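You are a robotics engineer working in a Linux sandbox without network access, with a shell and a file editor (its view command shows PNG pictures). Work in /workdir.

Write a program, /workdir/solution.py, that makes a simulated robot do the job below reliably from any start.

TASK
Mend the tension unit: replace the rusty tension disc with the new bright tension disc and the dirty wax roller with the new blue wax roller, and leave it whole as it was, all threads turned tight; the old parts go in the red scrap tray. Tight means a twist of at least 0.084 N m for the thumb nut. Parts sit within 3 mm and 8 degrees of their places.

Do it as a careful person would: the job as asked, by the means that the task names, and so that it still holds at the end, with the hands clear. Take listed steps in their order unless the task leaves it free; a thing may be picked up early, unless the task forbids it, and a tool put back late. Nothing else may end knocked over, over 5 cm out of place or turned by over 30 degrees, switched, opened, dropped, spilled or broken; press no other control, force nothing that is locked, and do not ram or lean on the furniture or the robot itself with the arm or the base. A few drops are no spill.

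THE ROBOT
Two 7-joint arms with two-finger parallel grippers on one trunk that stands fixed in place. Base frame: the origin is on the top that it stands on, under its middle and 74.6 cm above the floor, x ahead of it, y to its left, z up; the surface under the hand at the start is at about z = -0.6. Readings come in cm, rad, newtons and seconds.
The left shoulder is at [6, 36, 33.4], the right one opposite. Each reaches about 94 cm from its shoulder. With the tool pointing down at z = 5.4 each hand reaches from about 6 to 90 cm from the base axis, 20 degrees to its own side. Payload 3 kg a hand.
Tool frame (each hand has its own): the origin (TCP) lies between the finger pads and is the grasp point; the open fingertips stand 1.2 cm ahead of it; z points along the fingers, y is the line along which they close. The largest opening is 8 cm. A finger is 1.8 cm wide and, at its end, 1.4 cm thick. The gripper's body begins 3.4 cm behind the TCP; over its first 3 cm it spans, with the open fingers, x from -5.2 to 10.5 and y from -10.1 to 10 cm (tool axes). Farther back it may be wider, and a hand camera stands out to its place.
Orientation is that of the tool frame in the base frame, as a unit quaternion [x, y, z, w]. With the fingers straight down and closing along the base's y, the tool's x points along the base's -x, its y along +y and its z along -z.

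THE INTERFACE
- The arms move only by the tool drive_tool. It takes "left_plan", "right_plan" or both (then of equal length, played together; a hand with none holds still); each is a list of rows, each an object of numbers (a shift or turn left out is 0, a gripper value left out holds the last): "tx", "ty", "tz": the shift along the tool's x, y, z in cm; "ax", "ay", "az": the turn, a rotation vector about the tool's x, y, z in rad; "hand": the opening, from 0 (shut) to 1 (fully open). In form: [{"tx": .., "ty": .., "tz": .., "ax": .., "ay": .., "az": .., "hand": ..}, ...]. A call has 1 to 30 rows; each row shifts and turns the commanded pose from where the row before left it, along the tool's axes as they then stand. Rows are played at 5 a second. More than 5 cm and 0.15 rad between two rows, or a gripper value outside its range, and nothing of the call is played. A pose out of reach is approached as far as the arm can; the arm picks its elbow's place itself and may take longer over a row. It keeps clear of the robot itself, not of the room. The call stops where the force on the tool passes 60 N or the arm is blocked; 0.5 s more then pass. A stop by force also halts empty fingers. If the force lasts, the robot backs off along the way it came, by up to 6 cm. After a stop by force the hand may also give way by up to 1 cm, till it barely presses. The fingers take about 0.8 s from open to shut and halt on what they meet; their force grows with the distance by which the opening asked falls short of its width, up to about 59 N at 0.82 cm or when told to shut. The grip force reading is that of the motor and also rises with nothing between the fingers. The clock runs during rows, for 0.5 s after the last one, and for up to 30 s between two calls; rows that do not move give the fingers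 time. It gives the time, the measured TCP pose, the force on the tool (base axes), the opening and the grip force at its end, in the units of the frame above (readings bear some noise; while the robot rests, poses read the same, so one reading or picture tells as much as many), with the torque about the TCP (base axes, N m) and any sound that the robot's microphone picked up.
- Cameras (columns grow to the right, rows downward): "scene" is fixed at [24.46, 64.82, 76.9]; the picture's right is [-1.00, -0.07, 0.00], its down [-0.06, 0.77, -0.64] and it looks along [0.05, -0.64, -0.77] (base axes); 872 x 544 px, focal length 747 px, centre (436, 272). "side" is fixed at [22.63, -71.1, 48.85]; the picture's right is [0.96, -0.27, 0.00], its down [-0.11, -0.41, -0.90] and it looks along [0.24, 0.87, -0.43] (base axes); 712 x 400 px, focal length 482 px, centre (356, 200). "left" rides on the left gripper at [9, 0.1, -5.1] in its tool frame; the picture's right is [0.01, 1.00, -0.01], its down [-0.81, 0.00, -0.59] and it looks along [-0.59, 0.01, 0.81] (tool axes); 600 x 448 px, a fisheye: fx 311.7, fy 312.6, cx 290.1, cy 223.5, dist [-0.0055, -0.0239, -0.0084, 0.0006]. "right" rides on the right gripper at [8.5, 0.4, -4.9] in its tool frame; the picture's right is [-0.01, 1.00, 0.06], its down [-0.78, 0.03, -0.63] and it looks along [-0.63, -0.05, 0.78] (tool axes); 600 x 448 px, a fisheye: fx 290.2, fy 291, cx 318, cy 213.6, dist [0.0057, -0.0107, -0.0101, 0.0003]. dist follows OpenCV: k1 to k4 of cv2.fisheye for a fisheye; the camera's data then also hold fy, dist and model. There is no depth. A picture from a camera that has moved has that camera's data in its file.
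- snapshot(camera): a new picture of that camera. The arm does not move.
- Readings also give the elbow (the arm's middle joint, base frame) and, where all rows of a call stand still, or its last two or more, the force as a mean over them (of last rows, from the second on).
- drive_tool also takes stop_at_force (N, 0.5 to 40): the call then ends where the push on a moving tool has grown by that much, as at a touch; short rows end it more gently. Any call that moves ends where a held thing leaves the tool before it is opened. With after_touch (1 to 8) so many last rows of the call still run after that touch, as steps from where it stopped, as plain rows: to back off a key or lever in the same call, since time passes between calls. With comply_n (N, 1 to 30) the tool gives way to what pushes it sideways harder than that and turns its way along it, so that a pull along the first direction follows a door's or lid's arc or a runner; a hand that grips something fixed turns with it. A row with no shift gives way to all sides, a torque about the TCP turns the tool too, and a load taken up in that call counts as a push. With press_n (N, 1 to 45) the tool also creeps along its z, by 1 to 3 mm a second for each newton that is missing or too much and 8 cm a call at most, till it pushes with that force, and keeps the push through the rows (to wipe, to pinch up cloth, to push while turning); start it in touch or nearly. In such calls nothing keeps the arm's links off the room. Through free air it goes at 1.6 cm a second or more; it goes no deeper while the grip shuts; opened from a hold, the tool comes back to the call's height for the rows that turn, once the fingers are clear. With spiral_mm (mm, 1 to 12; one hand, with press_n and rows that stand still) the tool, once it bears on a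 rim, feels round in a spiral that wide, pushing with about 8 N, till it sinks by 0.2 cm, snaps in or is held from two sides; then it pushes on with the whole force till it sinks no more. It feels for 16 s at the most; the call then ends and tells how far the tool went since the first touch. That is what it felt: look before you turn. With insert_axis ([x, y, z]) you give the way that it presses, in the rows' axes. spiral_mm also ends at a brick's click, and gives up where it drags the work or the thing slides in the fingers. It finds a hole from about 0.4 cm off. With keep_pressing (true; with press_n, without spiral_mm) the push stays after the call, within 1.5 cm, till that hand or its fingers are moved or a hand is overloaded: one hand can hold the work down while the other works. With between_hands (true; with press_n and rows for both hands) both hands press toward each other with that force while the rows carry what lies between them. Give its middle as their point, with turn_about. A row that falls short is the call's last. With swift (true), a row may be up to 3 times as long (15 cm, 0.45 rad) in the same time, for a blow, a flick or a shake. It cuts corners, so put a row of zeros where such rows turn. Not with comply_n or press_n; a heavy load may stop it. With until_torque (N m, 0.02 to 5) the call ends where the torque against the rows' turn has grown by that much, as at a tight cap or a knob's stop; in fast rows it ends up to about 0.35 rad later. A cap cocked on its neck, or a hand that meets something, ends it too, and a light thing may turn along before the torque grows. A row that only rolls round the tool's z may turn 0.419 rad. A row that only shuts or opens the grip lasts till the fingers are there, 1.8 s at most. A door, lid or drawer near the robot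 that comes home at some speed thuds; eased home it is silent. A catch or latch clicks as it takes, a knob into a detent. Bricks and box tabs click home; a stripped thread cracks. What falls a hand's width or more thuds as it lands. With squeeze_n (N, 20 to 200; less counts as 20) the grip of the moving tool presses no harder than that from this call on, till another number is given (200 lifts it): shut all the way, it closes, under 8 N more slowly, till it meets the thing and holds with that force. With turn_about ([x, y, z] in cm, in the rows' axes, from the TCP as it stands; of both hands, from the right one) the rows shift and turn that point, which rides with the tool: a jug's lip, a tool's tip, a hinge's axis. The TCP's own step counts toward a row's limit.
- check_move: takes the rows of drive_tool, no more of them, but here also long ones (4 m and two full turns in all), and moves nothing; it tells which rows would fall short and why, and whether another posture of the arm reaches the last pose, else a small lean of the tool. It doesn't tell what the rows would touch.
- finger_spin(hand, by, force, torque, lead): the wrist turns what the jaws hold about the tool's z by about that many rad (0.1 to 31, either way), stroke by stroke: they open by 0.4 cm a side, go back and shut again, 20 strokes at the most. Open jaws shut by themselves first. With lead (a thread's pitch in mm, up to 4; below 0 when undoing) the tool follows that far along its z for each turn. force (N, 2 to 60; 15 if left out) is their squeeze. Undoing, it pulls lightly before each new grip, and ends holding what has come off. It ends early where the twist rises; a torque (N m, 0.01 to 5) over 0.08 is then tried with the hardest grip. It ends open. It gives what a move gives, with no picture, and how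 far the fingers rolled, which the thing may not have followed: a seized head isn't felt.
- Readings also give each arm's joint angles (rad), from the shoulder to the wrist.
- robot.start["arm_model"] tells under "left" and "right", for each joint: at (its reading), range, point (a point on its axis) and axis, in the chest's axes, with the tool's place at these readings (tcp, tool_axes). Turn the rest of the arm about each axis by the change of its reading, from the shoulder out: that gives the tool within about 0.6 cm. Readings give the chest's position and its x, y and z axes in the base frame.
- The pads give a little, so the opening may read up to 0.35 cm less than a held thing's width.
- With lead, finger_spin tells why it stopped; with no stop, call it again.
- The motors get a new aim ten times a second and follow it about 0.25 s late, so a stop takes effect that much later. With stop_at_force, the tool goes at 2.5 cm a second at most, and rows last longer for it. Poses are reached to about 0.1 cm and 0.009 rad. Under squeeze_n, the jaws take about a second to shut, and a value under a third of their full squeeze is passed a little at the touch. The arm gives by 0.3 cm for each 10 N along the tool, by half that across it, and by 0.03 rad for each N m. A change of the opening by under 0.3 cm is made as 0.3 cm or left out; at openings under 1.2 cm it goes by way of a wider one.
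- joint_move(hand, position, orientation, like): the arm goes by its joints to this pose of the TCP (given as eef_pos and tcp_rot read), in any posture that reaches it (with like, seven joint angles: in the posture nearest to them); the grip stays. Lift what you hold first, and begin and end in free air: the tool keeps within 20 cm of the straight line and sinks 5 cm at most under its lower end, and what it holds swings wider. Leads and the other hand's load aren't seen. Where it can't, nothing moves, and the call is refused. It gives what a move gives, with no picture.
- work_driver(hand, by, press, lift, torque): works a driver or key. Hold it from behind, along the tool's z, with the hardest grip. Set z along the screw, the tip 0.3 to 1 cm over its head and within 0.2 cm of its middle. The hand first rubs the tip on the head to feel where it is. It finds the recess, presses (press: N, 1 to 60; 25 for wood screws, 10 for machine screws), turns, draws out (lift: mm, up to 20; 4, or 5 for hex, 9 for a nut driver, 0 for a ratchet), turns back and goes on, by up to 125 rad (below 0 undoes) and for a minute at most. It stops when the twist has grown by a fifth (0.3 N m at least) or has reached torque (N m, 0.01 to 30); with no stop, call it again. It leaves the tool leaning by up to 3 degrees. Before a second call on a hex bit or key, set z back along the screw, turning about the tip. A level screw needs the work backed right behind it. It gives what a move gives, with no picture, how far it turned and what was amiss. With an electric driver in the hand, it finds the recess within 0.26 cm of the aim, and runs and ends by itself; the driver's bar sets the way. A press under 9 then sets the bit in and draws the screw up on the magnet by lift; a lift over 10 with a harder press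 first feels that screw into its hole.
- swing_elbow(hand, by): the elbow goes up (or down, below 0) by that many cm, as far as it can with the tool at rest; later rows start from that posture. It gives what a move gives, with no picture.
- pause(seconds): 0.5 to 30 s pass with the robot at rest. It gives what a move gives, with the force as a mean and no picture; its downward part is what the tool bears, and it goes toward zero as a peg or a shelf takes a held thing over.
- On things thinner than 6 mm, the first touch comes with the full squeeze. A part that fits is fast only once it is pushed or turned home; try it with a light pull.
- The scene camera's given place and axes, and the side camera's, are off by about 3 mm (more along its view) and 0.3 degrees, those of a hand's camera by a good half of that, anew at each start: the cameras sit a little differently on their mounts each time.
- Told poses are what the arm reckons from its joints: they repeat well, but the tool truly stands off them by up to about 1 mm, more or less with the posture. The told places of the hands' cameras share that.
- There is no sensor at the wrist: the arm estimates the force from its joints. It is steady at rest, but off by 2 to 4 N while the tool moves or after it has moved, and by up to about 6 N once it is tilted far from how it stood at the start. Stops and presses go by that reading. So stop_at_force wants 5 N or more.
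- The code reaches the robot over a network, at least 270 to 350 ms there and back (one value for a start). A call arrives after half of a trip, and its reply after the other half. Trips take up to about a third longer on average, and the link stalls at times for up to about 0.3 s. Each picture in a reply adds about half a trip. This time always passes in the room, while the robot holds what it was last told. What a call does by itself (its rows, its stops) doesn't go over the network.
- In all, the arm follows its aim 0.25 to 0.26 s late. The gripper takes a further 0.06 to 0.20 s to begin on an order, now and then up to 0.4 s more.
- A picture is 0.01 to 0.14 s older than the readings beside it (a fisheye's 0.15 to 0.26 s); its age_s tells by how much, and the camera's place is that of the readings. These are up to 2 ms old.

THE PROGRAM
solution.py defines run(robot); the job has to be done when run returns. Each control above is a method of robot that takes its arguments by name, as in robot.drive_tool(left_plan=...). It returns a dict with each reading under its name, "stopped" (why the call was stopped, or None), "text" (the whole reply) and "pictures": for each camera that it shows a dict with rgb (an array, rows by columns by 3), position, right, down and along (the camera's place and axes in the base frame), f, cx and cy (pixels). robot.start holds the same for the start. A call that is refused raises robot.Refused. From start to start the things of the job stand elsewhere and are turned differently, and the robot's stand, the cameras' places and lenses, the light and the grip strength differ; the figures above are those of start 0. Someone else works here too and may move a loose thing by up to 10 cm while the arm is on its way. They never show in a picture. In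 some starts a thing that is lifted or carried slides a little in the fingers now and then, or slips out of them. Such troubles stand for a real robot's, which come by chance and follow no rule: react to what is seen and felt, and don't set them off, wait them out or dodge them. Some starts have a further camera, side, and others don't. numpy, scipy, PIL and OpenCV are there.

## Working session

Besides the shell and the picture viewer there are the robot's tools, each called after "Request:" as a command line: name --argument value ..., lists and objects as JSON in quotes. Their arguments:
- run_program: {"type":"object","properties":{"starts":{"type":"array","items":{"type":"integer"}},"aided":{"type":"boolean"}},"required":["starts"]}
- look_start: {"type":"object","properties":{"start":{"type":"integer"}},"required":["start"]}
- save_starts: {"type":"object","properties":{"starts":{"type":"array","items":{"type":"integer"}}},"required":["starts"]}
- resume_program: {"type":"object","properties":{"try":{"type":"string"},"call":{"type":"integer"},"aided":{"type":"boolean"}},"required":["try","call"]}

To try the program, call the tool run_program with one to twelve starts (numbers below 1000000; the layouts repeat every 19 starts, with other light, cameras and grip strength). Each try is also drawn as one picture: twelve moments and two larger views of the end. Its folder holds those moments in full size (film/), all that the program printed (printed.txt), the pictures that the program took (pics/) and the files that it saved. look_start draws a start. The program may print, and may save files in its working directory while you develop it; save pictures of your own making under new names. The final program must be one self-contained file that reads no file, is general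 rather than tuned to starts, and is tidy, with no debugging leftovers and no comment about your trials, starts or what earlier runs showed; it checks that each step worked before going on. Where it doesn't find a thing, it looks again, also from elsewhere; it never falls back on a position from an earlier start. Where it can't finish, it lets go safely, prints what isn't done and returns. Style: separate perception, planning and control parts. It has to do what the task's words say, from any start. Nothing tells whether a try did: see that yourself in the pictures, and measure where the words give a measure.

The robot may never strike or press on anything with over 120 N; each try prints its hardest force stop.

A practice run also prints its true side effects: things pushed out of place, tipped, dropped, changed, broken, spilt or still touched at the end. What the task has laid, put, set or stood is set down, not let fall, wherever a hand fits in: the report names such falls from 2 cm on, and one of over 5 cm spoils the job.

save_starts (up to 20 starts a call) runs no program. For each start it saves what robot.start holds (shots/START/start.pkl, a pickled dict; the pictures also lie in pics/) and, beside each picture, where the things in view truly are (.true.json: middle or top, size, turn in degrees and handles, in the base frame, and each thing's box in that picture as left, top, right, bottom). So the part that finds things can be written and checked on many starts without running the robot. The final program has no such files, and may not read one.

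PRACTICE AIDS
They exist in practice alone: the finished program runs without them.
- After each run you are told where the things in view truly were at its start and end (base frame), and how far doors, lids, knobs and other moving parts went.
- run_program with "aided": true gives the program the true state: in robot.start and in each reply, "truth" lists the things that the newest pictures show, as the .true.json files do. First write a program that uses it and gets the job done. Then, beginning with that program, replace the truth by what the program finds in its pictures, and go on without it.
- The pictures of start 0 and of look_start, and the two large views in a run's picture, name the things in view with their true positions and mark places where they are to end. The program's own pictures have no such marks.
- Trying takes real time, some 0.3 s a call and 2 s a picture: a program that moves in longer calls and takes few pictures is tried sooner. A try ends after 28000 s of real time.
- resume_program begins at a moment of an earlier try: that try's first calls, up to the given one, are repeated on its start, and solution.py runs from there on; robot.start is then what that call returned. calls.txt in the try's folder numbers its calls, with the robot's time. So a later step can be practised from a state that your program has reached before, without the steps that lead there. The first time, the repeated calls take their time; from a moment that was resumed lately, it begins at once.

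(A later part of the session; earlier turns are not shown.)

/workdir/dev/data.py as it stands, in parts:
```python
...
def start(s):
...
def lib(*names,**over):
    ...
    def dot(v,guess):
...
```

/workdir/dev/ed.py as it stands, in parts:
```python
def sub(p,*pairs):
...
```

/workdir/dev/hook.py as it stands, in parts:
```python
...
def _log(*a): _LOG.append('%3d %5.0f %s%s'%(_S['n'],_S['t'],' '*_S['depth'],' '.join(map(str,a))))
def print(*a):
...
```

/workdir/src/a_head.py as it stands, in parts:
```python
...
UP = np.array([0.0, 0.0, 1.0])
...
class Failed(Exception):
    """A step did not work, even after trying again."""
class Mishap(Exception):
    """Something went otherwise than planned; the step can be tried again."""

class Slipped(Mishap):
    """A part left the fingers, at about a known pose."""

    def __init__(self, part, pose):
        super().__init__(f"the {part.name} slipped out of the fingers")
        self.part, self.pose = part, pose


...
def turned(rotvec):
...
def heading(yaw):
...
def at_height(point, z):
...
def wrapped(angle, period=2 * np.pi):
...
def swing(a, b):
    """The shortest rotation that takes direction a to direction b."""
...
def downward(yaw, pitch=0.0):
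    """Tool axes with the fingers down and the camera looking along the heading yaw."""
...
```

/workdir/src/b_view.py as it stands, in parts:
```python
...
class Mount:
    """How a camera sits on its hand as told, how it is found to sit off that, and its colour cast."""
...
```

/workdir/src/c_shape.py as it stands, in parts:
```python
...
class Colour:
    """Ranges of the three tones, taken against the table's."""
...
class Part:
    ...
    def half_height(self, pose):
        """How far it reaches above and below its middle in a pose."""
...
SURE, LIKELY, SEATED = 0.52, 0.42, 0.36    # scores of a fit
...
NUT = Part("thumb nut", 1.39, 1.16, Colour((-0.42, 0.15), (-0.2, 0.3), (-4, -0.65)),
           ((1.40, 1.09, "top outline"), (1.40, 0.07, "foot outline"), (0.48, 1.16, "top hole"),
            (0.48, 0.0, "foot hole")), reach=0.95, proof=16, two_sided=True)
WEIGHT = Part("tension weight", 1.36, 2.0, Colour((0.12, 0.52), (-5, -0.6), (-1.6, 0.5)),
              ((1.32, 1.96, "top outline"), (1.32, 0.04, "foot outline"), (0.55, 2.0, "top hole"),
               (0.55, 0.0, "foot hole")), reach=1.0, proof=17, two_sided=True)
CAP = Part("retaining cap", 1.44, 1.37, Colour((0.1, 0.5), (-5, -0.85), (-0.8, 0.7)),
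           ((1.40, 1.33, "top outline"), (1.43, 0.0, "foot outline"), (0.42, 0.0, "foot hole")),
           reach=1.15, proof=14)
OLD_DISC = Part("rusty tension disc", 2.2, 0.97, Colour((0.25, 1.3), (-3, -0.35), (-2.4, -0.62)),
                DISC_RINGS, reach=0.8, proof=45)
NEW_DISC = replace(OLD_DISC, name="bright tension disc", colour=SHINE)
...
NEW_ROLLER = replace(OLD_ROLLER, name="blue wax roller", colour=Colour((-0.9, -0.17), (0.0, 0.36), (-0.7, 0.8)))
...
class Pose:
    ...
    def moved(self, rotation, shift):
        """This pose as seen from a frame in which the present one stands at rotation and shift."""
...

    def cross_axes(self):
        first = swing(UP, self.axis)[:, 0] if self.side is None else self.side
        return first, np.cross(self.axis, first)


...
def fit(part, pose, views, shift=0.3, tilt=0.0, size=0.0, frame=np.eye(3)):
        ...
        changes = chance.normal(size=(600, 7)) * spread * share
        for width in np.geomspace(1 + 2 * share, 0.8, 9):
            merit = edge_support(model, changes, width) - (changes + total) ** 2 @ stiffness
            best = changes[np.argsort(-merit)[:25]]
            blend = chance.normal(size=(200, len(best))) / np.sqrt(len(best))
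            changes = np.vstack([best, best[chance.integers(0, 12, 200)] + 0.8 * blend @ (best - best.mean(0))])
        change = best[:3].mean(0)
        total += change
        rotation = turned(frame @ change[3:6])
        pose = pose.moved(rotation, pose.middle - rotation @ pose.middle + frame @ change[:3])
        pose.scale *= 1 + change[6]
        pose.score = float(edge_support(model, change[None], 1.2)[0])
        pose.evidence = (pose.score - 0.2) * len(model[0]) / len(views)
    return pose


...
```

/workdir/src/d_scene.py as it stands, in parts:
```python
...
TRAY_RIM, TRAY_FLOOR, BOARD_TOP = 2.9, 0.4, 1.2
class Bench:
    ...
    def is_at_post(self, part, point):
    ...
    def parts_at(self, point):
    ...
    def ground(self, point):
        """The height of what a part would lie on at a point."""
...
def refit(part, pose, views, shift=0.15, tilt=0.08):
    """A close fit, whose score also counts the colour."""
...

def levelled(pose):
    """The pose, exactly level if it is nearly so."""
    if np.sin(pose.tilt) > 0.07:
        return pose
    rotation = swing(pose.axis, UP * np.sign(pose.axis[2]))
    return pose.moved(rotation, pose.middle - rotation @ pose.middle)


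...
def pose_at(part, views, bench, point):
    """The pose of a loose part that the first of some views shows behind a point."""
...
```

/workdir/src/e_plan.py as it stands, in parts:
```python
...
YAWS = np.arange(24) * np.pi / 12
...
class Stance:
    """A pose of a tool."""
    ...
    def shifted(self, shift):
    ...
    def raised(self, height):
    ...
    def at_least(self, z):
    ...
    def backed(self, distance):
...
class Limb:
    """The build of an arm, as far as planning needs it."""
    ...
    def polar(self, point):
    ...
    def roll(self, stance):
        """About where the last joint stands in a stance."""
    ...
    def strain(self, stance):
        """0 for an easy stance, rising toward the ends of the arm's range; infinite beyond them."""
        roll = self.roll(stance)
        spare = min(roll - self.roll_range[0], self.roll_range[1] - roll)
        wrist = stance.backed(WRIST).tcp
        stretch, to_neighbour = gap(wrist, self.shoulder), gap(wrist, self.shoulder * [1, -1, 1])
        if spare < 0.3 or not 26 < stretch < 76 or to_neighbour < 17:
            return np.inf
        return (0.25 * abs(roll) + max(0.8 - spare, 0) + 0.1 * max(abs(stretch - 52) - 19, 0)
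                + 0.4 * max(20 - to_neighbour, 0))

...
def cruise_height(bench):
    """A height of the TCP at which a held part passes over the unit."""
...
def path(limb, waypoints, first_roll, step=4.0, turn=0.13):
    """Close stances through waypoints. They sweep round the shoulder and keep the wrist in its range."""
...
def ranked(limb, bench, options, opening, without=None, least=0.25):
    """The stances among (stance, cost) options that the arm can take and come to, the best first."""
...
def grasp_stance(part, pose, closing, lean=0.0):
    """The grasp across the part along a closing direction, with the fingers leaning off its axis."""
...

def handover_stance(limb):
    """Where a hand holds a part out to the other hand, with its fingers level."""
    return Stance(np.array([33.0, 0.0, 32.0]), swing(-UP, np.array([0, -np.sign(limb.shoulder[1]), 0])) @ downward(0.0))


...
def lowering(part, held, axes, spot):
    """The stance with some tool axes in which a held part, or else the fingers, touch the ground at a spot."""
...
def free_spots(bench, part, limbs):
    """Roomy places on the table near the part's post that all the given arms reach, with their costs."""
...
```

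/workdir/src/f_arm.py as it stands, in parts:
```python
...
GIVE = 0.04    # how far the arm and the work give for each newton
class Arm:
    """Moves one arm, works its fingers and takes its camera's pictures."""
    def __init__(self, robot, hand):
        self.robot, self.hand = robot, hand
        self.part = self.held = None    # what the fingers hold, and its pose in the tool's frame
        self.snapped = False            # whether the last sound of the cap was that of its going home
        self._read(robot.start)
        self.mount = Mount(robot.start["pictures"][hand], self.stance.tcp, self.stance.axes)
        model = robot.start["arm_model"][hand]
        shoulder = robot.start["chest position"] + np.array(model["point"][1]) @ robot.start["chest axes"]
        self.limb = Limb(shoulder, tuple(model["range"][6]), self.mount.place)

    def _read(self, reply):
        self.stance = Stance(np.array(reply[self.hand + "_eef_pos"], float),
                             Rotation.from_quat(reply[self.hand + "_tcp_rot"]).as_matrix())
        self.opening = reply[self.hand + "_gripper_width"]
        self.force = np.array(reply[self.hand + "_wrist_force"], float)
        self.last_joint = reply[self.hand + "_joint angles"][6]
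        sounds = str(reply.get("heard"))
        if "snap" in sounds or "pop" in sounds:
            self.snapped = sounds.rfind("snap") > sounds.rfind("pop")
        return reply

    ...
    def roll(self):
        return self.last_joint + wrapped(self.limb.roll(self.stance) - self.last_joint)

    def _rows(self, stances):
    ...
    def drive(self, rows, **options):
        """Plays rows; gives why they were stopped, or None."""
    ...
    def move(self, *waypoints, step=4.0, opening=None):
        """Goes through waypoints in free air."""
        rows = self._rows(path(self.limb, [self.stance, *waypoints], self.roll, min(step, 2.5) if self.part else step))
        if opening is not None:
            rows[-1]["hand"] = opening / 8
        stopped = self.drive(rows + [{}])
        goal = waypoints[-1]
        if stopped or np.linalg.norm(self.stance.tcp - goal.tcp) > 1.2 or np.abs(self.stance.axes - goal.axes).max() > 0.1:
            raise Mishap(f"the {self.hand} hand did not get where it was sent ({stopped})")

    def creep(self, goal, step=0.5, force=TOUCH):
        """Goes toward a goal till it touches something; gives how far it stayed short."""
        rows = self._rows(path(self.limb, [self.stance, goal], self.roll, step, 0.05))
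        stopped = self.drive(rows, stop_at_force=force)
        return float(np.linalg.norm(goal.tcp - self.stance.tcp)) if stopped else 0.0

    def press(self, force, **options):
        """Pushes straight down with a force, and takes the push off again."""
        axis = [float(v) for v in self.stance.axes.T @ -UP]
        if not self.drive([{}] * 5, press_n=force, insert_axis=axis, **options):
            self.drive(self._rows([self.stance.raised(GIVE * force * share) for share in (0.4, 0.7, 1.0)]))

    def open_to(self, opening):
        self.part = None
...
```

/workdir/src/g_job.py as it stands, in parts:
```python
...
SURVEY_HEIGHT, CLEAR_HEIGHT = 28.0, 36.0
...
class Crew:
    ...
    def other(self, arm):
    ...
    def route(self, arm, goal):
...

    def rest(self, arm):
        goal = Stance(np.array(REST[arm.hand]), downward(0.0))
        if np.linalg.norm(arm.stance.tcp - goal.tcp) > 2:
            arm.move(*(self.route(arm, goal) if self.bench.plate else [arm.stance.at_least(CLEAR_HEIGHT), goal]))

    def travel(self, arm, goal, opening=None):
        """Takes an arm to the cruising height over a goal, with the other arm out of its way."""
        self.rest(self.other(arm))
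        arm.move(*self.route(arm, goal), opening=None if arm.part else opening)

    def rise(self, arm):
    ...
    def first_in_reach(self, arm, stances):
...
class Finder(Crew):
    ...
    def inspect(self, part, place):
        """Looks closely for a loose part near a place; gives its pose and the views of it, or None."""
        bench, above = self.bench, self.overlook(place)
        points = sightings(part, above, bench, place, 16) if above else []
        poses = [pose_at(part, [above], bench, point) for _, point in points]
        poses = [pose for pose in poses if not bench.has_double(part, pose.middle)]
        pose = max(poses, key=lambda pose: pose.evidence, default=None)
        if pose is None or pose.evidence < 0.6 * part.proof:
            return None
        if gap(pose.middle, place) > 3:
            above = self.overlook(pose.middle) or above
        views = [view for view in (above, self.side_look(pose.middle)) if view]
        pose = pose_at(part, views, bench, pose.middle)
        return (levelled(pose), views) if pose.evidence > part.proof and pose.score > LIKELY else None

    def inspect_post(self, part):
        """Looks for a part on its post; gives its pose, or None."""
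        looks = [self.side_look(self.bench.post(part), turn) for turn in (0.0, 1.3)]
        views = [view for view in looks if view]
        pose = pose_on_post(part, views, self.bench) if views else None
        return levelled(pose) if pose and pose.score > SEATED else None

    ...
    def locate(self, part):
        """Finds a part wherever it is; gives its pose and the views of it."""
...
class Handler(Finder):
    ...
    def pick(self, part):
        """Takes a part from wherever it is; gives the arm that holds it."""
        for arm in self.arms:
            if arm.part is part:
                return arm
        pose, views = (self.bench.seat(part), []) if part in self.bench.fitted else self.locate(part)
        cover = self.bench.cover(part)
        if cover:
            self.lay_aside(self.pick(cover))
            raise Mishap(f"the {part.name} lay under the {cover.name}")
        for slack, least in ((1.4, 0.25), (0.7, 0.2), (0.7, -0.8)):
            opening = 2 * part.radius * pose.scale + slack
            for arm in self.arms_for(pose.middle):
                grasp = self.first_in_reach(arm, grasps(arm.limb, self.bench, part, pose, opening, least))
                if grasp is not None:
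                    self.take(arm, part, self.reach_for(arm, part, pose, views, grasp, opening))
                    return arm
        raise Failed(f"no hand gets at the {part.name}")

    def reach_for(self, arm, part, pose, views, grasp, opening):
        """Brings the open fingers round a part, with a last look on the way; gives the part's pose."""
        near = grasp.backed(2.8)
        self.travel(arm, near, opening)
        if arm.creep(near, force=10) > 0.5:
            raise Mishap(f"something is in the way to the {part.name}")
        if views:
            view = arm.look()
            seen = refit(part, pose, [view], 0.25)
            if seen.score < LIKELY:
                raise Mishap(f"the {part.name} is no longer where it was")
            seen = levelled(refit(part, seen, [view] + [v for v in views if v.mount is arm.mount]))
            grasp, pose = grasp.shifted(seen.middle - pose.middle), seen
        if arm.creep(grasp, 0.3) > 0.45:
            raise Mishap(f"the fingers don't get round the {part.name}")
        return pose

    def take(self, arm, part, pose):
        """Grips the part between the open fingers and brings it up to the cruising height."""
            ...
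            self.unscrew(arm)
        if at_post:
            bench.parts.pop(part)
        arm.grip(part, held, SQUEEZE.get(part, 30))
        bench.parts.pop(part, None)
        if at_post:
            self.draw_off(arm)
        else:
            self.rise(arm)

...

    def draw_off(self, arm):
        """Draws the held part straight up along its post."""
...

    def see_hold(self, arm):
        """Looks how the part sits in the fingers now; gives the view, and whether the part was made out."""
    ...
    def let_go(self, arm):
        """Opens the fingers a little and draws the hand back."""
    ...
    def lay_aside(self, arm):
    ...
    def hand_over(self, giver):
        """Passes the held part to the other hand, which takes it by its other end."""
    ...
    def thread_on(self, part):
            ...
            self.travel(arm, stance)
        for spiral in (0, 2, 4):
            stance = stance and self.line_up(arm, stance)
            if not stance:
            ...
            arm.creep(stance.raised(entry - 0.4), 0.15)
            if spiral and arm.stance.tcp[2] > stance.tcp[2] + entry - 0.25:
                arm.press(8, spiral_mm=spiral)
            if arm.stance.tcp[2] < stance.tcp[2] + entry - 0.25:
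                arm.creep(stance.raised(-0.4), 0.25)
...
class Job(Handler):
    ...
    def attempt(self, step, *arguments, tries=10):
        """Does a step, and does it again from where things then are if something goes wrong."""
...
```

Request:
resume_program --try "016_start29" --call 57 --aided true

```text
start 29: the program ran to its end; ended at 339 s after 8 calls; force stops 0; side effects: tu weight is still touched; picture: runs/022_start29/film.png
truly, at the start (base frame, cm): bed disc middle [25.9, 17.3, 3.7], turned -85.0 degrees; bright tension disc middle [42.1, 49.7, -0.4], turned -161.0 degrees; tension weight middle [25.9, 17.3, 5.2], turned -85.0 degrees; blue wax roller middle [35.4, 39.4, -0.1], turned 175.0 degrees; thumb nut middle [25.9, 17.3, 7.2], turned -85.0 degrees; retaining cap middle [26.8, 7.9, 5.8], turned -85.0 degrees; rusty tension disc middle [25.9, 17.3, 4.5], turned -85.0 degrees; dirty wax roller middle [26.8, 7.9, 4.1], turned -85.0 degrees; scrap top [28.5, -15.7, -0.4], turned -86.0 degrees; leaflet middle [55.4, 14.3, 12.1], turned -80.0 degrees; red scrap tray middle [28.5, -15.7, 0.6], turned -86.0 degrees
truly, at the end (base frame, cm): bed disc middle [25.9, 17.3, 3.7], turned -96.0 degrees; bright tension disc middle [42.1, 49.7, -0.4], turned -161.0 degrees; tension weight middle [25.9, 17.2, 6.7], turned -102.0 degrees; blue wax roller middle [35.4, 39.4, -0.1], turned 175.0 degrees; thumb nut middle [14.9, 17.2, -0.3], turned 60.0 degrees; retaining cap middle [26.8, 7.9, 5.8], turned -85.0 degrees; rusty tension disc middle [25.9, 17.2, 6.0], turned -102.0 degrees; dirty wax roller middle [26.8, 7.9, 4.1], turned -85.0 degrees; scrap top [28.5, -15.7, -0.4], turned -86.0 degrees; leaflet middle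 [55.4, 14.3, 12.1], turned -80.0 degrees; red scrap tray middle [28.5, -15.7, 0.6], turned -86.0 degrees
shut 6.38 [0.3, 0.0, 2.6] [(4.2, -85.0), (4.0, -85.0), (3.3, -85.0)]
up 7.89 [-0.4, 0.5, -1.5] [(5.7, -85.0), (5.5, -85.0), (4.8, -85.0)]
roll 7.91 [0.9, 0.1, -0.3] [(5.7, -85.0), (5.5, -85.0), (3.3, -87.0)]
side 7.89 [0.2, -0.5, -0.8] [(5.7, -85.0), (5.5, -85.0), (3.3, -87.0)]
shake 7.94 [1.8, 0.0, 0.2] [(5.7, -85.0), (5.5, -85.0), (3.3, -87.0)]
down 6.44 [1.0, -0.2, 1.9] [(4.2, -85.0), (4.0, -85.0), (3.3, -87.0)]
twist 6.42 [0.8, -0.8, 1.6] [(4.2, -102.0), (4.0, -102.0), (3.3, -96.0)]
up 7.92 [-0.2, -0.9, -1.7] [(5.7, -102.0), (5.5, -102.0), (3.3, -96.0)]
```

```bash
cd /workdir && cat > solution.py <<'E'
import numpy as np
def run(robot):
    def d(tag,rows,**k):
        r=robot.drive_tool(right_plan=rows,**k)
        T={t['name']:t for t in r['truth'] if isinstance(t,dict)}
        if tag: print(tag,r['right_eef_pos'],r['right_wrist_force'],[(T[n]['foot_top_z'][0],T[n]['yaw'],T[n]['tilt']) for n in ('tension weight','rusty tension disc','bed disc') if n in T])
    d('',[{'hand':0},{},{}],squeeze_n=30)
    d('up',[{'tz':-0.2}]*2+[{}])
    d('y+',[{'ty':0.125}]*2+[{}])
    d('y-',[{'ty':-0.125}]*4+[{}])
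    d('y0',[{'ty':0.125}]*2+[{}])
    d('up',[{'tz':-0.3}]*4+[{}])
E
```

```text
(no output)
```

Request:
resume_program --try "016_start29" --call 57 --aided true

```text
start 29: the program ran to its end; ended at 333 s after 6 calls; force stops 0; side effects: tu weight is still touched; picture: runs/023_start29/film.png
truly, at the start (base frame, cm): bed disc middle [25.9, 17.3, 3.7], turned -85.0 degrees; bright tension disc middle [42.1, 49.7, -0.4], turned -161.0 degrees; tension weight middle [25.9, 17.3, 5.2], turned -85.0 degrees; blue wax roller middle [35.4, 39.4, -0.1], turned 175.0 degrees; thumb nut middle [25.9, 17.3, 7.2], turned -85.0 degrees; retaining cap middle [26.8, 7.9, 5.8], turned -85.0 degrees; rusty tension disc middle [25.9, 17.3, 4.5], turned -85.0 degrees; dirty wax roller middle [26.8, 7.9, 4.1], turned -85.0 degrees; scrap top [28.5, -15.7, -0.4], turned -86.0 degrees; leaflet middle [55.4, 14.3, 12.1], turned -80.0 degrees; red scrap tray middle [28.5, -15.7, 0.6], turned -86.0 degrees
truly, at the end (base frame, cm): bed disc middle [26.0, 17.2, 3.7], turned -85.0 degrees; bright tension disc middle [42.1, 49.7, -0.4], turned -161.0 degrees; tension weight middle [25.9, 17.2, 6.7], turned -85.0 degrees; blue wax roller middle [35.4, 39.4, -0.1], turned 175.0 degrees; thumb nut middle [14.9, 17.2, -0.3], turned 60.0 degrees; retaining cap middle [26.8, 7.9, 5.8], turned -85.0 degrees; rusty tension disc middle [25.9, 17.2, 6.0], turned -85.0 degrees; dirty wax roller middle [26.8, 7.9, 4.1], turned -85.0 degrees; scrap top [28.5, -15.7, -0.4], turned -86.0 degrees; leaflet middle [55.4, 14.3, 12.1], turned -80.0 degrees; red scrap tray middle [28.5, -15.7, 0.6], turned -86.0 degrees
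up [25.97, 17.23, 6.74] [0.0, -0.8, -0.4] [(4.5, -85.0, 0), (4.3, -85.0, 0), (3.7, -85.0, 0)]
y+ [25.9, 17.26, 6.77] [2.2, -1.5, 0.1] [(4.5, -85.0, 0), (4.4, -85.0, 0), (3.7, -85.0, 0)]
y- [25.98, 17.22, 6.73] [-4.9, 2.5, -1.3] [(4.5, -85.0, 0), (4.3, -85.0, 0), (3.3, -85.0, 0)]
y0 [25.99, 17.21, 6.82] [-1.0, 0.5, 0.0] [(4.6, -85.0, 0), (4.4, -85.0, 0), (3.3, -85.0, 0)]
up [25.95, 17.23, 7.97] [0.2, 0.4, -1.0] [(5.7, -85.0, 0), (5.6, -85.0, 0), (3.3, -85.0, 0)]
```

```bash
cd /workdir && cat > solution.py <<'E'
import numpy as np
def run(robot):
    def d(tag,rows,**k):
        r=robot.drive_tool(right_plan=rows,**k)
        T={t['name']:t for t in r['truth'] if isinstance(t,dict)}
        if tag: print(tag,r['right_eef_pos'],r['right_wrist_force'],[(T[n]['foot_top_z'][0],T[n]['yaw'],T[n]['tilt']) for n in ('tension weight','rusty tension disc','bed disc') if n in T])
    d('',[{'hand':0},{},{}],squeeze_n=30)
    d('',[{'tz':-0.2}]*2+[{}])
    d('y+',[{'ty':0.15}]*3+[{}])
    d('y-',[{'ty':-0.15}]*6+[{}])
    d('',[{'ty':0.15}]*3+[{}])
    d('x+',[{'tx':0.12}]*3+[{}])
    d('x-',[{'tx':-0.12}]*6+[{}])
    d('',[{'tx':0.12}]*3+[{}])
    d('t+',[{'ax':0.04}]*3+[{}],turn_about=[0,0,1.6])
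    d('t-',[{'ax':-0.04}]*6+[{}],turn_about=[0,0,1.6])
    d('',[{'ax':0.04}]*3+[{}],turn_about=[0,0,1.6])
    d('up',[{'tz':-0.3}]*4+[{}])
E
```

```text
(no output)
```

Request:
resume_program --try "016_start29" --call 57 --aided true

```text
start 29: the program ran to its end; ended at 345 s after 12 calls; force stops 0; side effects: tu weight is still touched; picture: runs/024_start29/film.png
truly, at the start (base frame, cm): bed disc middle [25.9, 17.3, 3.7], turned -85.0 degrees; bright tension disc middle [42.1, 49.7, -0.4], turned -161.0 degrees; tension weight middle [25.9, 17.3, 5.2], turned -85.0 degrees; blue wax roller middle [35.4, 39.4, -0.1], turned 175.0 degrees; thumb nut middle [25.9, 17.3, 7.2], turned -85.0 degrees; retaining cap middle [26.8, 7.9, 5.8], turned -85.0 degrees; rusty tension disc middle [25.9, 17.3, 4.5], turned -85.0 degrees; dirty wax roller middle [26.8, 7.9, 4.1], turned -85.0 degrees; scrap top [28.5, -15.7, -0.4], turned -86.0 degrees; leaflet middle [55.4, 14.3, 12.1], turned -80.0 degrees; red scrap tray middle [28.5, -15.7, 0.6], turned -86.0 degrees
truly, at the end (base frame, cm): bed disc middle [25.9, 17.3, 3.7], turned -85.0 degrees; bright tension disc middle [42.1, 49.7, -0.4], turned -161.0 degrees; tension weight middle [26.0, 17.3, 6.8], turned -88.0 degrees; blue wax roller middle [35.4, 39.4, -0.1], turned 175.0 degrees; thumb nut middle [14.9, 17.2, -0.3], turned 60.0 degrees; retaining cap middle [26.8, 7.9, 5.8], turned -85.0 degrees; rusty tension disc middle [26.0, 17.3, 6.1], turned -88.0 degrees; dirty wax roller middle [26.8, 7.9, 4.1], turned -85.0 degrees; scrap top [28.5, -15.7, -0.4], turned -86.0 degrees; leaflet middle [55.4, 14.3, 12.1], turned -80.0 degrees; red scrap tray middle [28.5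, -15.7, 0.6], turned -86.0 degrees
y+ [25.89, 17.25, 6.78] [6.7, -1.8, -0.6] [(4.6, -85.0, 0), (4.4, -85.0, 0), (3.7, -85.0, 0)]
y- [26.02, 17.25, 6.75] [-8.3, 4.5, -2.0] [(4.5, -85.0, 0), (4.3, -85.0, 0), (3.3, -85.0, 0)]
x+ [25.95, 17.19, 6.83] [3.1, 9.6, -2.6] [(4.6, -85.0, 1), (4.4, -85.0, 1), (3.3, -85.0, 0)]
x- [25.98, 17.31, 6.74] [-2.3, -9.0, 1.5] [(4.5, -85.0, 0), (4.3, -85.0, 0), (3.3, -85.0, 0)]
t+ [25.84, 17.28, 6.77] [1.0, -0.6, 0.0] [(4.4, -86.0, 4), (4.2, -86.0, 4), (3.3, -85.0, 0)]
t- [26.06, 17.21, 6.83] [-1.6, 0.5, 0.9] [(4.5, -88.0, 4), (4.2, -88.0, 4), (3.3, -85.0, 0)]
up [25.95, 17.24, 8.01] [0.7, 0.0, -0.2] [(5.8, -88.0, 2), (5.5, -88.0, 2), (3.3, -85.0, 0)]
```

```bash
cd /workdir && cat > solution.py <<'E'
import numpy as np
def run(robot):
    def d(tag,rows,**k):
        r=robot.drive_tool(right_plan=rows,**k)
        T={t['name']:t for t in r['truth'] if isinstance(t,dict)}
        if tag: print(tag,r['right_eef_pos'],r['right_wrist_force'],[(T[n]['centre'],T[n]['yaw'],T[n]['tilt']) for n in ('tension weight','rusty tension disc') if n in T])
    d('load',[{'tz':0.1}]*2+[{}])
    d('y+',[{'ty':0.1}]*3+[{}])
    d('up',[{'tz':-0.3}]*4+[{}])
    d('load',[{'tz':0.3}]*3+[{'tz':0.1}]*3+[{}])
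    d('twist',[{'az':0.05}]*3+[{}])
    d('up',[{'tz':-0.3}]*4+[{}])
E
```

```text
(no output)
```

Request:
resume_program --try "016_start29" --call 67 --aided true

```text
start 29: the program ran to its end; ended at 354 s after 6 calls; force stops 0; side effects: tu weight is still touched; tu disc old does not stay where it was left; picture: runs/025_start29/film.png
truly, at the start (base frame, cm): bed disc middle [25.9, 17.3, 3.7], turned -85.0 degrees; bright tension disc middle [42.1, 49.7, -0.4], turned -161.0 degrees; tension weight middle [25.9, 17.3, 5.2], turned -85.0 degrees; blue wax roller middle [35.4, 39.4, -0.1], turned 175.0 degrees; thumb nut middle [25.9, 17.3, 7.2], turned -85.0 degrees; retaining cap middle [26.8, 7.9, 5.8], turned -85.0 degrees; rusty tension disc middle [25.9, 17.3, 4.5], turned -85.0 degrees; dirty wax roller middle [26.8, 7.9, 4.1], turned -85.0 degrees; scrap top [28.5, -15.7, -0.4], turned -86.0 degrees; leaflet middle [55.4, 14.3, 12.1], turned -80.0 degrees; red scrap tray middle [28.5, -15.7, 0.6], turned -86.0 degrees
truly, at the end (base frame, cm): bed disc middle [25.9, 17.3, 3.7], turned -88.0 degrees; bright tension disc middle [42.1, 49.7, -0.4], turned -161.0 degrees; tension weight middle [16.6, 0.4, 1.4], turned -124.0 degrees; blue wax roller middle [35.4, 39.4, -0.1], turned 175.0 degrees; thumb nut middle [14.9, 17.2, -0.3], turned 60.0 degrees; retaining cap middle [26.8, 7.9, 5.8], turned -85.0 degrees; rusty tension disc middle [16.6, 0.4, 0.2], turned -125.0 degrees; dirty wax roller middle [26.8, 7.9, 4.1], turned -85.0 degrees; scrap top [28.5, -15.7, -0.4], turned -86.0 degrees; red scrap tray middle [28.5, -15.7, 0.6], turned -86.0 degrees; leaflet middle [55.4, 14.3, 12.1], turned -80.0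 degrees
load [16.88, 0.28, 1.61] [1.1, -1.8, 5.2] [([16.9, 0.2, 0.4], -115.0, 1), ([16.8, 0.2, -0.3], -115.0, 0)]
y+ [16.63, 0.5, 1.59] [2.9, -0.9, 4.6] [([16.6, 0.5, 0.3], -115.0, 1), ([16.6, 0.5, -0.4], -115.0, 0)]
up [16.63, 0.5, 2.67] [1.2, 0.0, -0.5] [([16.6, 0.5, 1.4], -115.0, 1), ([16.6, 0.4, 0.2], -114.0, 20)]
load [16.65, 0.45, 1.6] [1.9, -0.7, 5.8] [([16.6, 0.4, 0.3], -115.0, 1), ([16.6, 0.4, -0.4], -115.0, 0)]
twist [16.57, 0.51, 1.58] [0.0, -0.1, 5.0] [([16.6, 0.5, 0.3], -124.0, 1), ([16.6, 0.5, -0.4], -124.0, 0)]
up [16.66, 0.46, 2.61] [1.5, -1.9, -1.5] [([16.6, 0.4, 1.4], -124.0, 1), ([16.6, 0.4, 0.2], -125.0, 19)]
```

```bash
cd /workdir && cat > solution.py <<'E'
import numpy as np
def run(robot):
    def d(tag,rows,**k):
        r=robot.drive_tool(right_plan=rows,**k)
        T={t['name']:t for t in r['truth'] if isinstance(t,dict)}
        if tag: print(tag,r['right_eef_pos'],r['right_wrist_force'],[(T[n]['foot_top_z'][0],T[n]['yaw'],T[n]['tilt']) for n in ('tension weight','rusty tension disc','bed disc') if n in T],r.get('heard') or '')
    d('',[{'hand':0},{},{}],squeeze_n=30)
    d('y',[{'tz':-0.2,'ty':0.15}]*3+[{}])
    d('up',[{'tz':-0.2}]*6+[{}])
    d('up',[{'tz':-0.2}]*6+[{}])
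    d('up',[{'tz':-0.2}]*6+[{}])
E
```

```text
(no output)
```

Request:
resume_program --try "016_start29" --call 57 --aided true

```text
start 29: the program ran to its end; ended at 333 s after 5 calls; force stops 0; side effects: tu weight is still touched; picture: runs/026_start29/film.png
truly, at the start (base frame, cm): bed disc middle [25.9, 17.3, 3.7], turned -85.0 degrees; bright tension disc middle [42.1, 49.7, -0.4], turned -161.0 degrees; tension weight middle [25.9, 17.3, 5.2], turned -85.0 degrees; blue wax roller middle [35.4, 39.4, -0.1], turned 175.0 degrees; thumb nut middle [25.9, 17.3, 7.2], turned -85.0 degrees; retaining cap middle [26.8, 7.9, 5.8], turned -85.0 degrees; rusty tension disc middle [25.9, 17.3, 4.5], turned -85.0 degrees; dirty wax roller middle [26.8, 7.9, 4.1], turned -85.0 degrees; scrap top [28.5, -15.7, -0.4], turned -86.0 degrees; leaflet middle [55.4, 14.3, 12.1], turned -80.0 degrees; red scrap tray middle [28.5, -15.7, 0.6], turned -86.0 degrees
truly, at the end (base frame, cm): bed disc middle [26.0, 17.2, 3.7], turned -89.0 degrees; bright tension disc middle [42.1, 49.7, -0.4], turned -161.0 degrees; tension weight middle [25.5, 17.3, 9.3], turned -85.0 degrees; blue wax roller middle [35.4, 39.4, -0.1], turned 175.0 degrees; thumb nut middle [14.9, 17.2, -0.3], turned 60.0 degrees; retaining cap middle [26.8, 7.9, 5.8], turned -85.0 degrees; rusty tension disc middle [25.5, 17.3, 8.6], turned -85.0 degrees; dirty wax roller middle [26.8, 7.9, 4.1], turned -85.0 degrees; scrap top [28.5, -15.7, -0.4], turned -86.0 degrees; leaflet middle [55.4, 14.3, 12.1], turned -80.0 degrees; red scrap tray middle [28.5, -15.7, 0.6], turned -86.0 degrees
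y [25.88, 17.25, 6.79] [6.9, 0.9, -4.2] [(4.6, -85.0, 0), (4.4, -85.0, 0), (3.7, -85.0, 0)] 
up [25.88, 17.24, 8.08] [8.4, 1.1, -4.3] [(5.8, -85.0, 0), (5.7, -85.0, 0), (3.3, -89.0, 0)] 
up [25.77, 17.28, 9.27] [5.9, -1.7, -5.0] [(7.0, -85.0, 0), (6.8, -85.0, 0), (3.3, -89.0, 0)] 
up [25.5, 17.31, 10.56] [1.7, 0.2, -0.6] [(8.3, -85.0, 0), (8.1, -85.0, 0), (3.3, -89.0, 0)]
```

```bash
cd /workdir && cat > solution.py <<'E'
import numpy as np
def run(robot):
    def d(tag,rows,**k):
        r=robot.drive_tool(right_plan=rows,**k)
        T={t['name']:t for t in r['truth'] if isinstance(t,dict)}
        if tag: print(tag,r['right_eef_pos'],r['right_wrist_force'],[(T[n]['centre'],T[n]['yaw'],T[n]['tilt']) for n in ('tension weight','rusty tension disc') if n in T])
    d('tilt',[{'ax':0.05}]*5+[{}],turn_about=[0,1.3,2.15])
    d('up',[{'tz':-0.3,'ty':-0.07}]*6+[{}])
    d('wait',[{}]*5)
E
```

```text
(no output)
```

Request:
resume_program --try "016_start29" --call 67 --aided true

```text
start 29: the program ran to its end; ended at 350 s after 3 calls; force stops 0; side effects: tu weight is still touched; picture: runs/027_start29/film.png
truly, at the start (base frame, cm): bed disc middle [25.9, 17.3, 3.7], turned -85.0 degrees; bright tension disc middle [42.1, 49.7, -0.4], turned -161.0 degrees; tension weight middle [25.9, 17.3, 5.2], turned -85.0 degrees; blue wax roller middle [35.4, 39.4, -0.1], turned 175.0 degrees; thumb nut middle [25.9, 17.3, 7.2], turned -85.0 degrees; retaining cap middle [26.8, 7.9, 5.8], turned -85.0 degrees; rusty tension disc middle [25.9, 17.3, 4.5], turned -85.0 degrees; dirty wax roller middle [26.8, 7.9, 4.1], turned -85.0 degrees; scrap top [28.5, -15.7, -0.4], turned -86.0 degrees; leaflet middle [55.4, 14.3, 12.1], turned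 -80.0 degrees; red scrap tray middle [28.5, -15.7, 0.6], turned -86.0 degrees
truly, at the end (base frame, cm): bed disc middle [25.9, 17.3, 3.7], turned -88.0 degrees; bright tension disc middle [42.1, 49.7, -0.4], turned -161.0 degrees; tension weight middle [16.6, 0.4, 2.5], turned -115.0 degrees; blue wax roller middle [35.4, 39.4, -0.1], turned 175.0 degrees; thumb nut middle [14.9, 17.2, -0.3], turned 60.0 degrees; retaining cap middle [26.8, 7.9, 5.8], turned -85.0 degrees; rusty tension disc middle [16.9, 0.2, -0.4], turned -114.0 degrees; dirty wax roller middle [26.8, 7.9, 4.1], turned -85.0 degrees; scrap top [28.5, -15.7, -0.4], turned -86.0 degrees; red scrap tray middle [28.5, -15.7, 0.6], turned -86.0 degrees; leaflet middle [55.4, 14.3, 12.1], turned -80.0 degrees
tilt [16.5, 0.66, 1.93] [1.0, -0.1, 0.9] [([16.7, 0.4, 0.7], -115.0, 14), ([16.9, 0.2, -0.4], -114.0, 0)]
up [16.45, 0.7, 3.7] [0.2, -0.7, -1.3] [([16.6, 0.4, 2.5], -115.0, 14), ([16.9, 0.2, -0.4], -114.0, 0)]
wait [16.46, 0.7, 3.69] [0.3, -0.8, -1.3] [([16.6, 0.4, 2.5], -115.0, 14), ([16.9, 0.2, -0.4], -114.0, 0)]
```

```bash
cd /workdir && python - <<'E'
import sys; sys.path.insert(0,'dev')
from ed import sub
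sub('src/c_shape.py',("Colour((0.12, 0.52), (-5, -0.6), (-1.6, 0.5))","Colour((0.12, 0.75), (-5, -0.6), (-1.8, 0.5))"))
sub('src/d_scene.py',
('''def levelled(pose):
    """The pose, exactly level if it is nearly so."""
    if np.sin(pose.tilt) > 0.07:
        return pose
    rotation = swing(pose.axis, UP * np.sign(pose.axis[2]))
    return pose.moved(rotation, pose.middle - rotation @ pose.middle)
''','''def at_rest(part, pose, bench):
    """The pose, exactly level if it is nearly so, and exactly on the ground if it is nearly there."""
    if np.sin(pose.tilt) < 0.07:
        pose = pose.spun(swing(pose.axis, UP * np.sign(pose.axis[2])))
    foot = pose.middle[2] - part.half_height(pose)
    grounds = ((bench.ground(pose.middle), 0.75), (bench.table, 0.5), (bench.table + BOARD_TOP, 0.5))
    near = [z for z, doubt in grounds if abs(foot - z) < doubt and np.sin(pose.tilt) < 0.15]
    lift = (near[0] if near and not bench.is_at_post(part, pose.middle) else max(foot, bench.table)) - foot
    return replace(pose, middle=pose.middle + UP * lift)
'''))
sub('src/c_shape.py',
('''    def cross_axes(self):''','''    def spun(self, rotation, shift=0.0):
        """This pose turned about its middle, and shifted."""
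        return self.moved(rotation, self.middle - rotation @ self.middle + shift)

    def cross_axes(self):'''),
('''        rotation = turned(frame @ change[3:6])
        pose = pose.moved(rotation, pose.middle - rotation @ pose.middle + frame @ change[:3])
''','''        pose = pose.spun(turned(frame @ change[3:6]), frame @ change[:3])
'''))
sub('src/e_plan.py',
("not 26 < stretch < 76","not 30.5 < stretch < 76"),
('''def handover_stance(limb):''','''def tipped(part, held, stance):
    """The stance in which a held part is tipped a little over the edge of its foot."""
    edge = stance.tcp + stance.axes @ (held.middle + [0.0, part.radius, part.height / 2])
    rotation = turned(0.25 * stance.axes[:, 0])
    return Stance(edge + rotation @ (stance.tcp - edge), rotation @ stance.axes)


def handover_stance(limb):'''))
sub('src/f_arm.py',
('''        self._read(robot.start)
        self.mount = Mount(robot.start["pictures"][hand], self.stance.tcp, self.stance.axes)
        model = robot.start["arm_model"][hand]
        shoulder = robot.start["chest position"] + np.array(model["point"][1]) @ robot.start["chest axes"]
        self.limb = Limb(shoulder, tuple(model["range"][6]), self.mount.place)
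''','''        self._read(robot.start)
        self.mount = Mount(robot.start["pictures"][hand], self.stance.tcp, self.stance.axes)
        model = robot.start["arm_model"][hand]
        shoulder = robot.start["chest position"] + np.array(model["point"][1]) @ robot.start["chest axes"]
        self.sense = np.sign(np.dot(model["axis"][6], model["tool_axes"][2]))    # the arms mirror each other
        self.limb = Limb(shoulder, tuple(sorted(self.sense * np.array(model["range"][6]))), self.mount.place)
        self.easy_joints = self.joints
'''),
('''        self.force = np.array(reply[self.hand + "_wrist_force"], float)
        self.last_joint = reply[self.hand + "_joint angles"][6]
''','''        self.joints = [float(angle) for angle in reply[self.hand + "_joint angles"]]
'''),
('''        return self.last_joint + wrapped(self.limb.roll(self.stance) - self.last_joint)
''','''        reading = self.sense * self.joints[6]
        return reading + wrapped(self.limb.roll(self.stance) - reading)
'''),
('''            raise Mishap(f"the {self.hand} hand did not get where it was sent ({stopped})")
''','''            raise Blocked(f"the {self.hand} hand did not get where it was sent")
'''),
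('''        stopped = self.drive(rows, stop_at_force=force)
        return float(np.linalg.norm(goal.tcp - self.stance.tcp)) if stopped else 0.0
''','''        stopped = self.drive(rows, stop_at_force=force)
        short = float(np.linalg.norm(goal.tcp - self.stance.tcp))
        if short > 0.3 and not stopped:
            self._ease(self.stance.tcp - goal.tcp)
        return short

    def _ease(self, shift):
        """Takes a push off by moving the arm's aim back."""
        self.drive(self._rows([self.stance.shifted(shift * share) for share in (0.25, 0.5, 0.75, 1.0)]))
'''),
('''            self.drive(self._rows([self.stance.raised(GIVE * force * share) for share in (0.4, 0.7, 1.0)]))
''','''            self._ease(UP * GIVE * force)

    def wiggle(self):
        self.drive([{"ty": 0.15 * sign} for sign in (1, 1, -1, -1, -1, -1, 1, 1)] + [{"az": 0.3}, {"az": -0.3}] * 2 + [{}])

    def unwind(self, goal):
        """Goes to a goal by the joints, into an easy posture."""
        self._read(self.robot.joint_move(hand=self.hand, position=goal.tcp.tolist(), like=self.easy_joints,
                                         orientation=Rotation.from_matrix(goal.axes).as_quat().tolist()))
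'''))
sub('src/a_head.py',('''class Slipped(Mishap):''','''class Blocked(Mishap):
    """A hand did not get where it was sent."""


class Slipped(Mishap):'''))
sub('src/g_job.py',
('''            arm.move(*(self.route(arm, goal) if self.bench.plate else [arm.stance.at_least(CLEAR_HEIGHT), goal]))
''','''            self.fly(arm, self.route(arm, goal) if self.bench.plate else [arm.stance.at_least(CLEAR_HEIGHT), goal])
'''),
('''        arm.move(*self.route(arm, goal), opening=None if arm.part else opening)
''','''        self.fly(arm, self.route(arm, goal), None if arm.part else opening)
'''),
('''    def rest(self, arm):''','''    def fly(self, arm, waypoints, opening=None):
        """Moves an arm high over the table; where it gets stuck on the way, frees it upward."""
        try:
            arm.move(*waypoints, opening=opening)
        except Blocked:
            if arm.stance.tcp[2] > cruise_height(self.bench) - 1:
                radius, bearing = arm.limb.polar(arm.stance.tcp)
                above = at_height(arm.limb.shoulder + np.clip(radius, 36, 65) * heading(bearing), CLEAR_HEIGHT)
                arm.unwind(Stance(above, downward(bearing)))
            raise

    def rest(self, arm):'''),
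('''        pose = pose_at(part, views, bench, pose.middle)
        return (levelled(pose), views) if pose.evidence > part.proof and pose.score > LIKELY else None
''','''        for seen, proof in ((pose_at(part, views, bench, pose.middle), part.proof), (pose, 1.4 * part.proof)):
            if seen.evidence > proof and seen.score > LIKELY:
                return at_rest(part, seen, bench), views
        return None
'''),
("return levelled(pose) if pose and","return at_rest(part, pose, self.bench) if pose and"),
("seen = levelled(refit(part, seen, [view] + [v for v in views if v.mount is arm.mount]))","seen = at_rest(part, refit(part, seen, [view] + [v for v in views if v.mount is arm.mount]), self.bench)"),
("        if arm.creep(grasp, 0.3) > 0.45:\n","        if arm.creep(grasp.backed(0.6), 0.3) > 0.45 or arm.creep(grasp, 0.12) > 0.45:\n"),
('''raise Failed(f"no hand gets at the {part.name}")''','''raise Mishap(f"no hand gets at the {part.name}")'''),
('''        if at_post:
            self.draw_off(arm)
        else:
            self.rise(arm)
''','''        if at_post:
            self.loosen(arm)
            self.draw_off(arm)
        else:
            if bench.parts_at(pose.middle):
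                arm.creep(tipped(part, held, arm.stance), force=15)
            self.rise(arm)
'''),
('''    def draw_off(self, arm):''','''    def loosen(self, arm):
        """Wiggles the held part while it is still on its post, as the disc under it may cling to it."""
        if arm.part in (WEIGHT, OLD_DISC, NEW_DISC):
            arm.move(arm.stance.raised(0.8), step=0.3)
            arm.wiggle()

    def draw_off(self, arm):'''),
('''        for spiral in (0, 2, 4):
''','''        entered = entry - (0.12 if part is NUT else 0.25)
        for spiral in (0, 2, 4):
'''),
("if spiral and arm.stance.tcp[2] > stance.tcp[2] + entry - 0.25:","if spiral and arm.stance.tcp[2] > stance.tcp[2] + entered:"),
("if arm.stance.tcp[2] < stance.tcp[2] + entry - 0.25:","if arm.stance.tcp[2] < stance.tcp[2] + entered:"))
E
cat > dev/x_flip.py <<'E'
def _experiment(job):
    job.attempt(job.map_bench); job.attempt(job.measure_unit)
    def flip(part):
        arm=job.pick(part); job.hand_over(arm); job.lay_aside(job.other(arm))
    def side(part):
        arm=job.worker; pose,views=job.locate(part); op=2*part.radius+1.4
        g=job.first_in_reach(arm,ranked(arm.limb,job.bench,[(grasp_stance(part,pose,heading(y),l).raised(0.3),0) for y in YAWS for l in (-.75,.75)],op,part,0.0))
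        job.take(arm,part,job.reach_for(arm,part,pose,views,g,op)); job.see_hold(arm)
        level=np.arctan2(-arm.held.axis[0],-arm.held.axis[2])
        st=job.first_in_reach(arm,ranked(arm.limb,job.bench,[(lowering(part,arm.held,downward(y,-np.sign(level)*0.78),s),c) for s,c in free_spots(job.bench,part,[arm.limb]) for y in YAWS],op,part,0.0))
        job.travel(arm,st); arm.move(st.raised(2)); arm.creep(st.raised(-1),0.15); job.let_go(arm)
    for step in ((flip,NEW_DISC),(job.fetch,NEW_DISC),(job.remove,NEW_DISC),(flip,CAP),(job.install_cap,),(job.remove,NEW_ROLLER),(side,NEW_ROLLER),(job.remove,NEW_ROLLER),(job.remove,NEW_ROLLER),(job.remove,CAP),(side,CAP),(job.install_cap,)):
        try: print('Trying step',step[0].__name__); job.attempt(*step,tries=4)
        except Exception as e:
            _log('Error',_tb.format_exc()[-300:] if not isinstance(e,Failed) else e)
            for a in job.arms: job.attempt(job.clear_hand,a)
E
sh dev/build.sh dev/x_flip.py; python - <<'E'
import sys; sys.path.insert(0,'/workdir/dev')
from data import *
L=lib()
class R: start=start(0)
for h in ('left','right'): a=L.Arm(R,h); print(h,a.sense,a.limb.roll_range,a.roll)
E
```

```text
1787 solution.py
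left -1.0 (np.float64(-2.07694), np.float64(3.64774)) 0.0037118702369066583
right 1.0 (np.float64(-3.64774), np.float64(2.07694)) 0.5021271893213326
```

Request:
run_program --starts '[27,35]' --aided true

```text
start 27: the program ran to its end; ended at 1558 s after 826 calls; force stops 2, the hardest at 64 N; side effects: none; picture: runs/028_start27/film.png
truly, at the start (base frame, cm): bed disc middle [36.6, 15.6, 4.4], turned -88.0 degrees; bright tension disc middle [22.8, 29.9, 0.2], turned -154.0 degrees; tension weight middle [36.6, 15.6, 6.0], turned -88.0 degrees; blue wax roller middle [47.1, 41.3, 0.5], turned 92.0 degrees; thumb nut middle [36.6, 15.6, 8.1], turned -88.0 degrees; retaining cap middle [37.0, 5.7, 6.7], turned -88.0 degrees; rusty tension disc middle [36.6, 15.6, 5.2], turned -88.0 degrees; dirty wax roller middle [37.0, 5.7, 4.8], turned -88.0 degrees; scrap top [38.1, -17.7, 0.0], turned -95.0 degrees; leaflet middle [63.7, 8.6, 14.0], turned -73.0 degrees; red scrap tray middle [38.1, -17.7, 1.1], turned -95.0 degrees
truly, at the end (base frame, cm): bed disc middle [36.6, 15.6, 4.4], turned -88.0 degrees; bright tension disc middle [53.4, 1.1, 2.0], turned 175.0 degrees; tension weight middle [36.6, 15.6, 6.0], turned -88.0 degrees; blue wax roller middle [25.9, -1.4, 0.5], turned 62.0 degrees; thumb nut middle [36.6, 15.6, 8.1], turned -88.0 degrees; retaining cap middle [37.0, 5.7, 6.7], turned 124.0 degrees; rusty tension disc middle [36.6, 15.6, 5.2], turned -88.0 degrees; dirty wax roller middle [37.0, 5.7, 4.8], turned -88.0 degrees; scrap top [40.5, -18.1, 0.0], turned -86.0 degrees; red scrap tray middle [40.5, -18.1, 1.1], turned -86.0 degrees; leaflet middle [63.7, 8.6, 14.0], turned -73.0 degrees

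start 35: the program ran to its end; ended at 942 s after 381 calls; force stops 2, the hardest at 83 N; side effects: none; picture: runs/028_start35/film.png
truly, at the start (base frame, cm): bed disc middle [36.9, 10.9, 4.5], turned -86.0 degrees; bright tension disc middle [40.5, 37.3, 1.6], turned -12.0 degrees; tension weight middle [36.9, 10.9, 6.0], turned -86.0 degrees; blue wax roller middle [27.3, 14.9, 0.7], turned -157.0 degrees; thumb nut middle [36.9, 10.9, 8.1], turned -86.0 degrees; retaining cap middle [37.5, 1.2, 6.7], turned -86.0 degrees; rusty tension disc middle [36.9, 10.9, 5.3], turned -86.0 degrees; dirty wax roller middle [37.5, 1.2, 4.9], turned -86.0 degrees; scrap top [39.0, -22.9, 0.3], turned -91.0 degrees; leaflet middle [59.2, 11.3, 12.9], turned -90.0 degrees; red scrap tray middle [39.0, -22.9, 1.4], turned -91.0 degrees
truly, at the end (base frame, cm): bed disc middle [36.9, 10.9, 4.5], turned -86.0 degrees; bright tension disc middle [27.0, 2.0, 0.4], turned -28.0 degrees; tension weight middle [36.9, 10.9, 6.0], turned -86.0 degrees; blue wax roller middle [25.6, 11.2, 0.7], turned 128.0 degrees; thumb nut middle [36.9, 10.9, 8.1], turned -86.0 degrees; retaining cap middle [27.4, -7.9, 0.6], turned 135.0 degrees; rusty tension disc middle [36.9, 10.9, 5.3], turned -86.0 degrees; dirty wax roller middle [37.5, 1.2, 4.9], turned -86.0 degrees; scrap top [39.0, -22.9, 0.3], turned -91.0 degrees; red scrap tray middle [39.0, -22.9, 1.4], turned -91.0 degrees
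```

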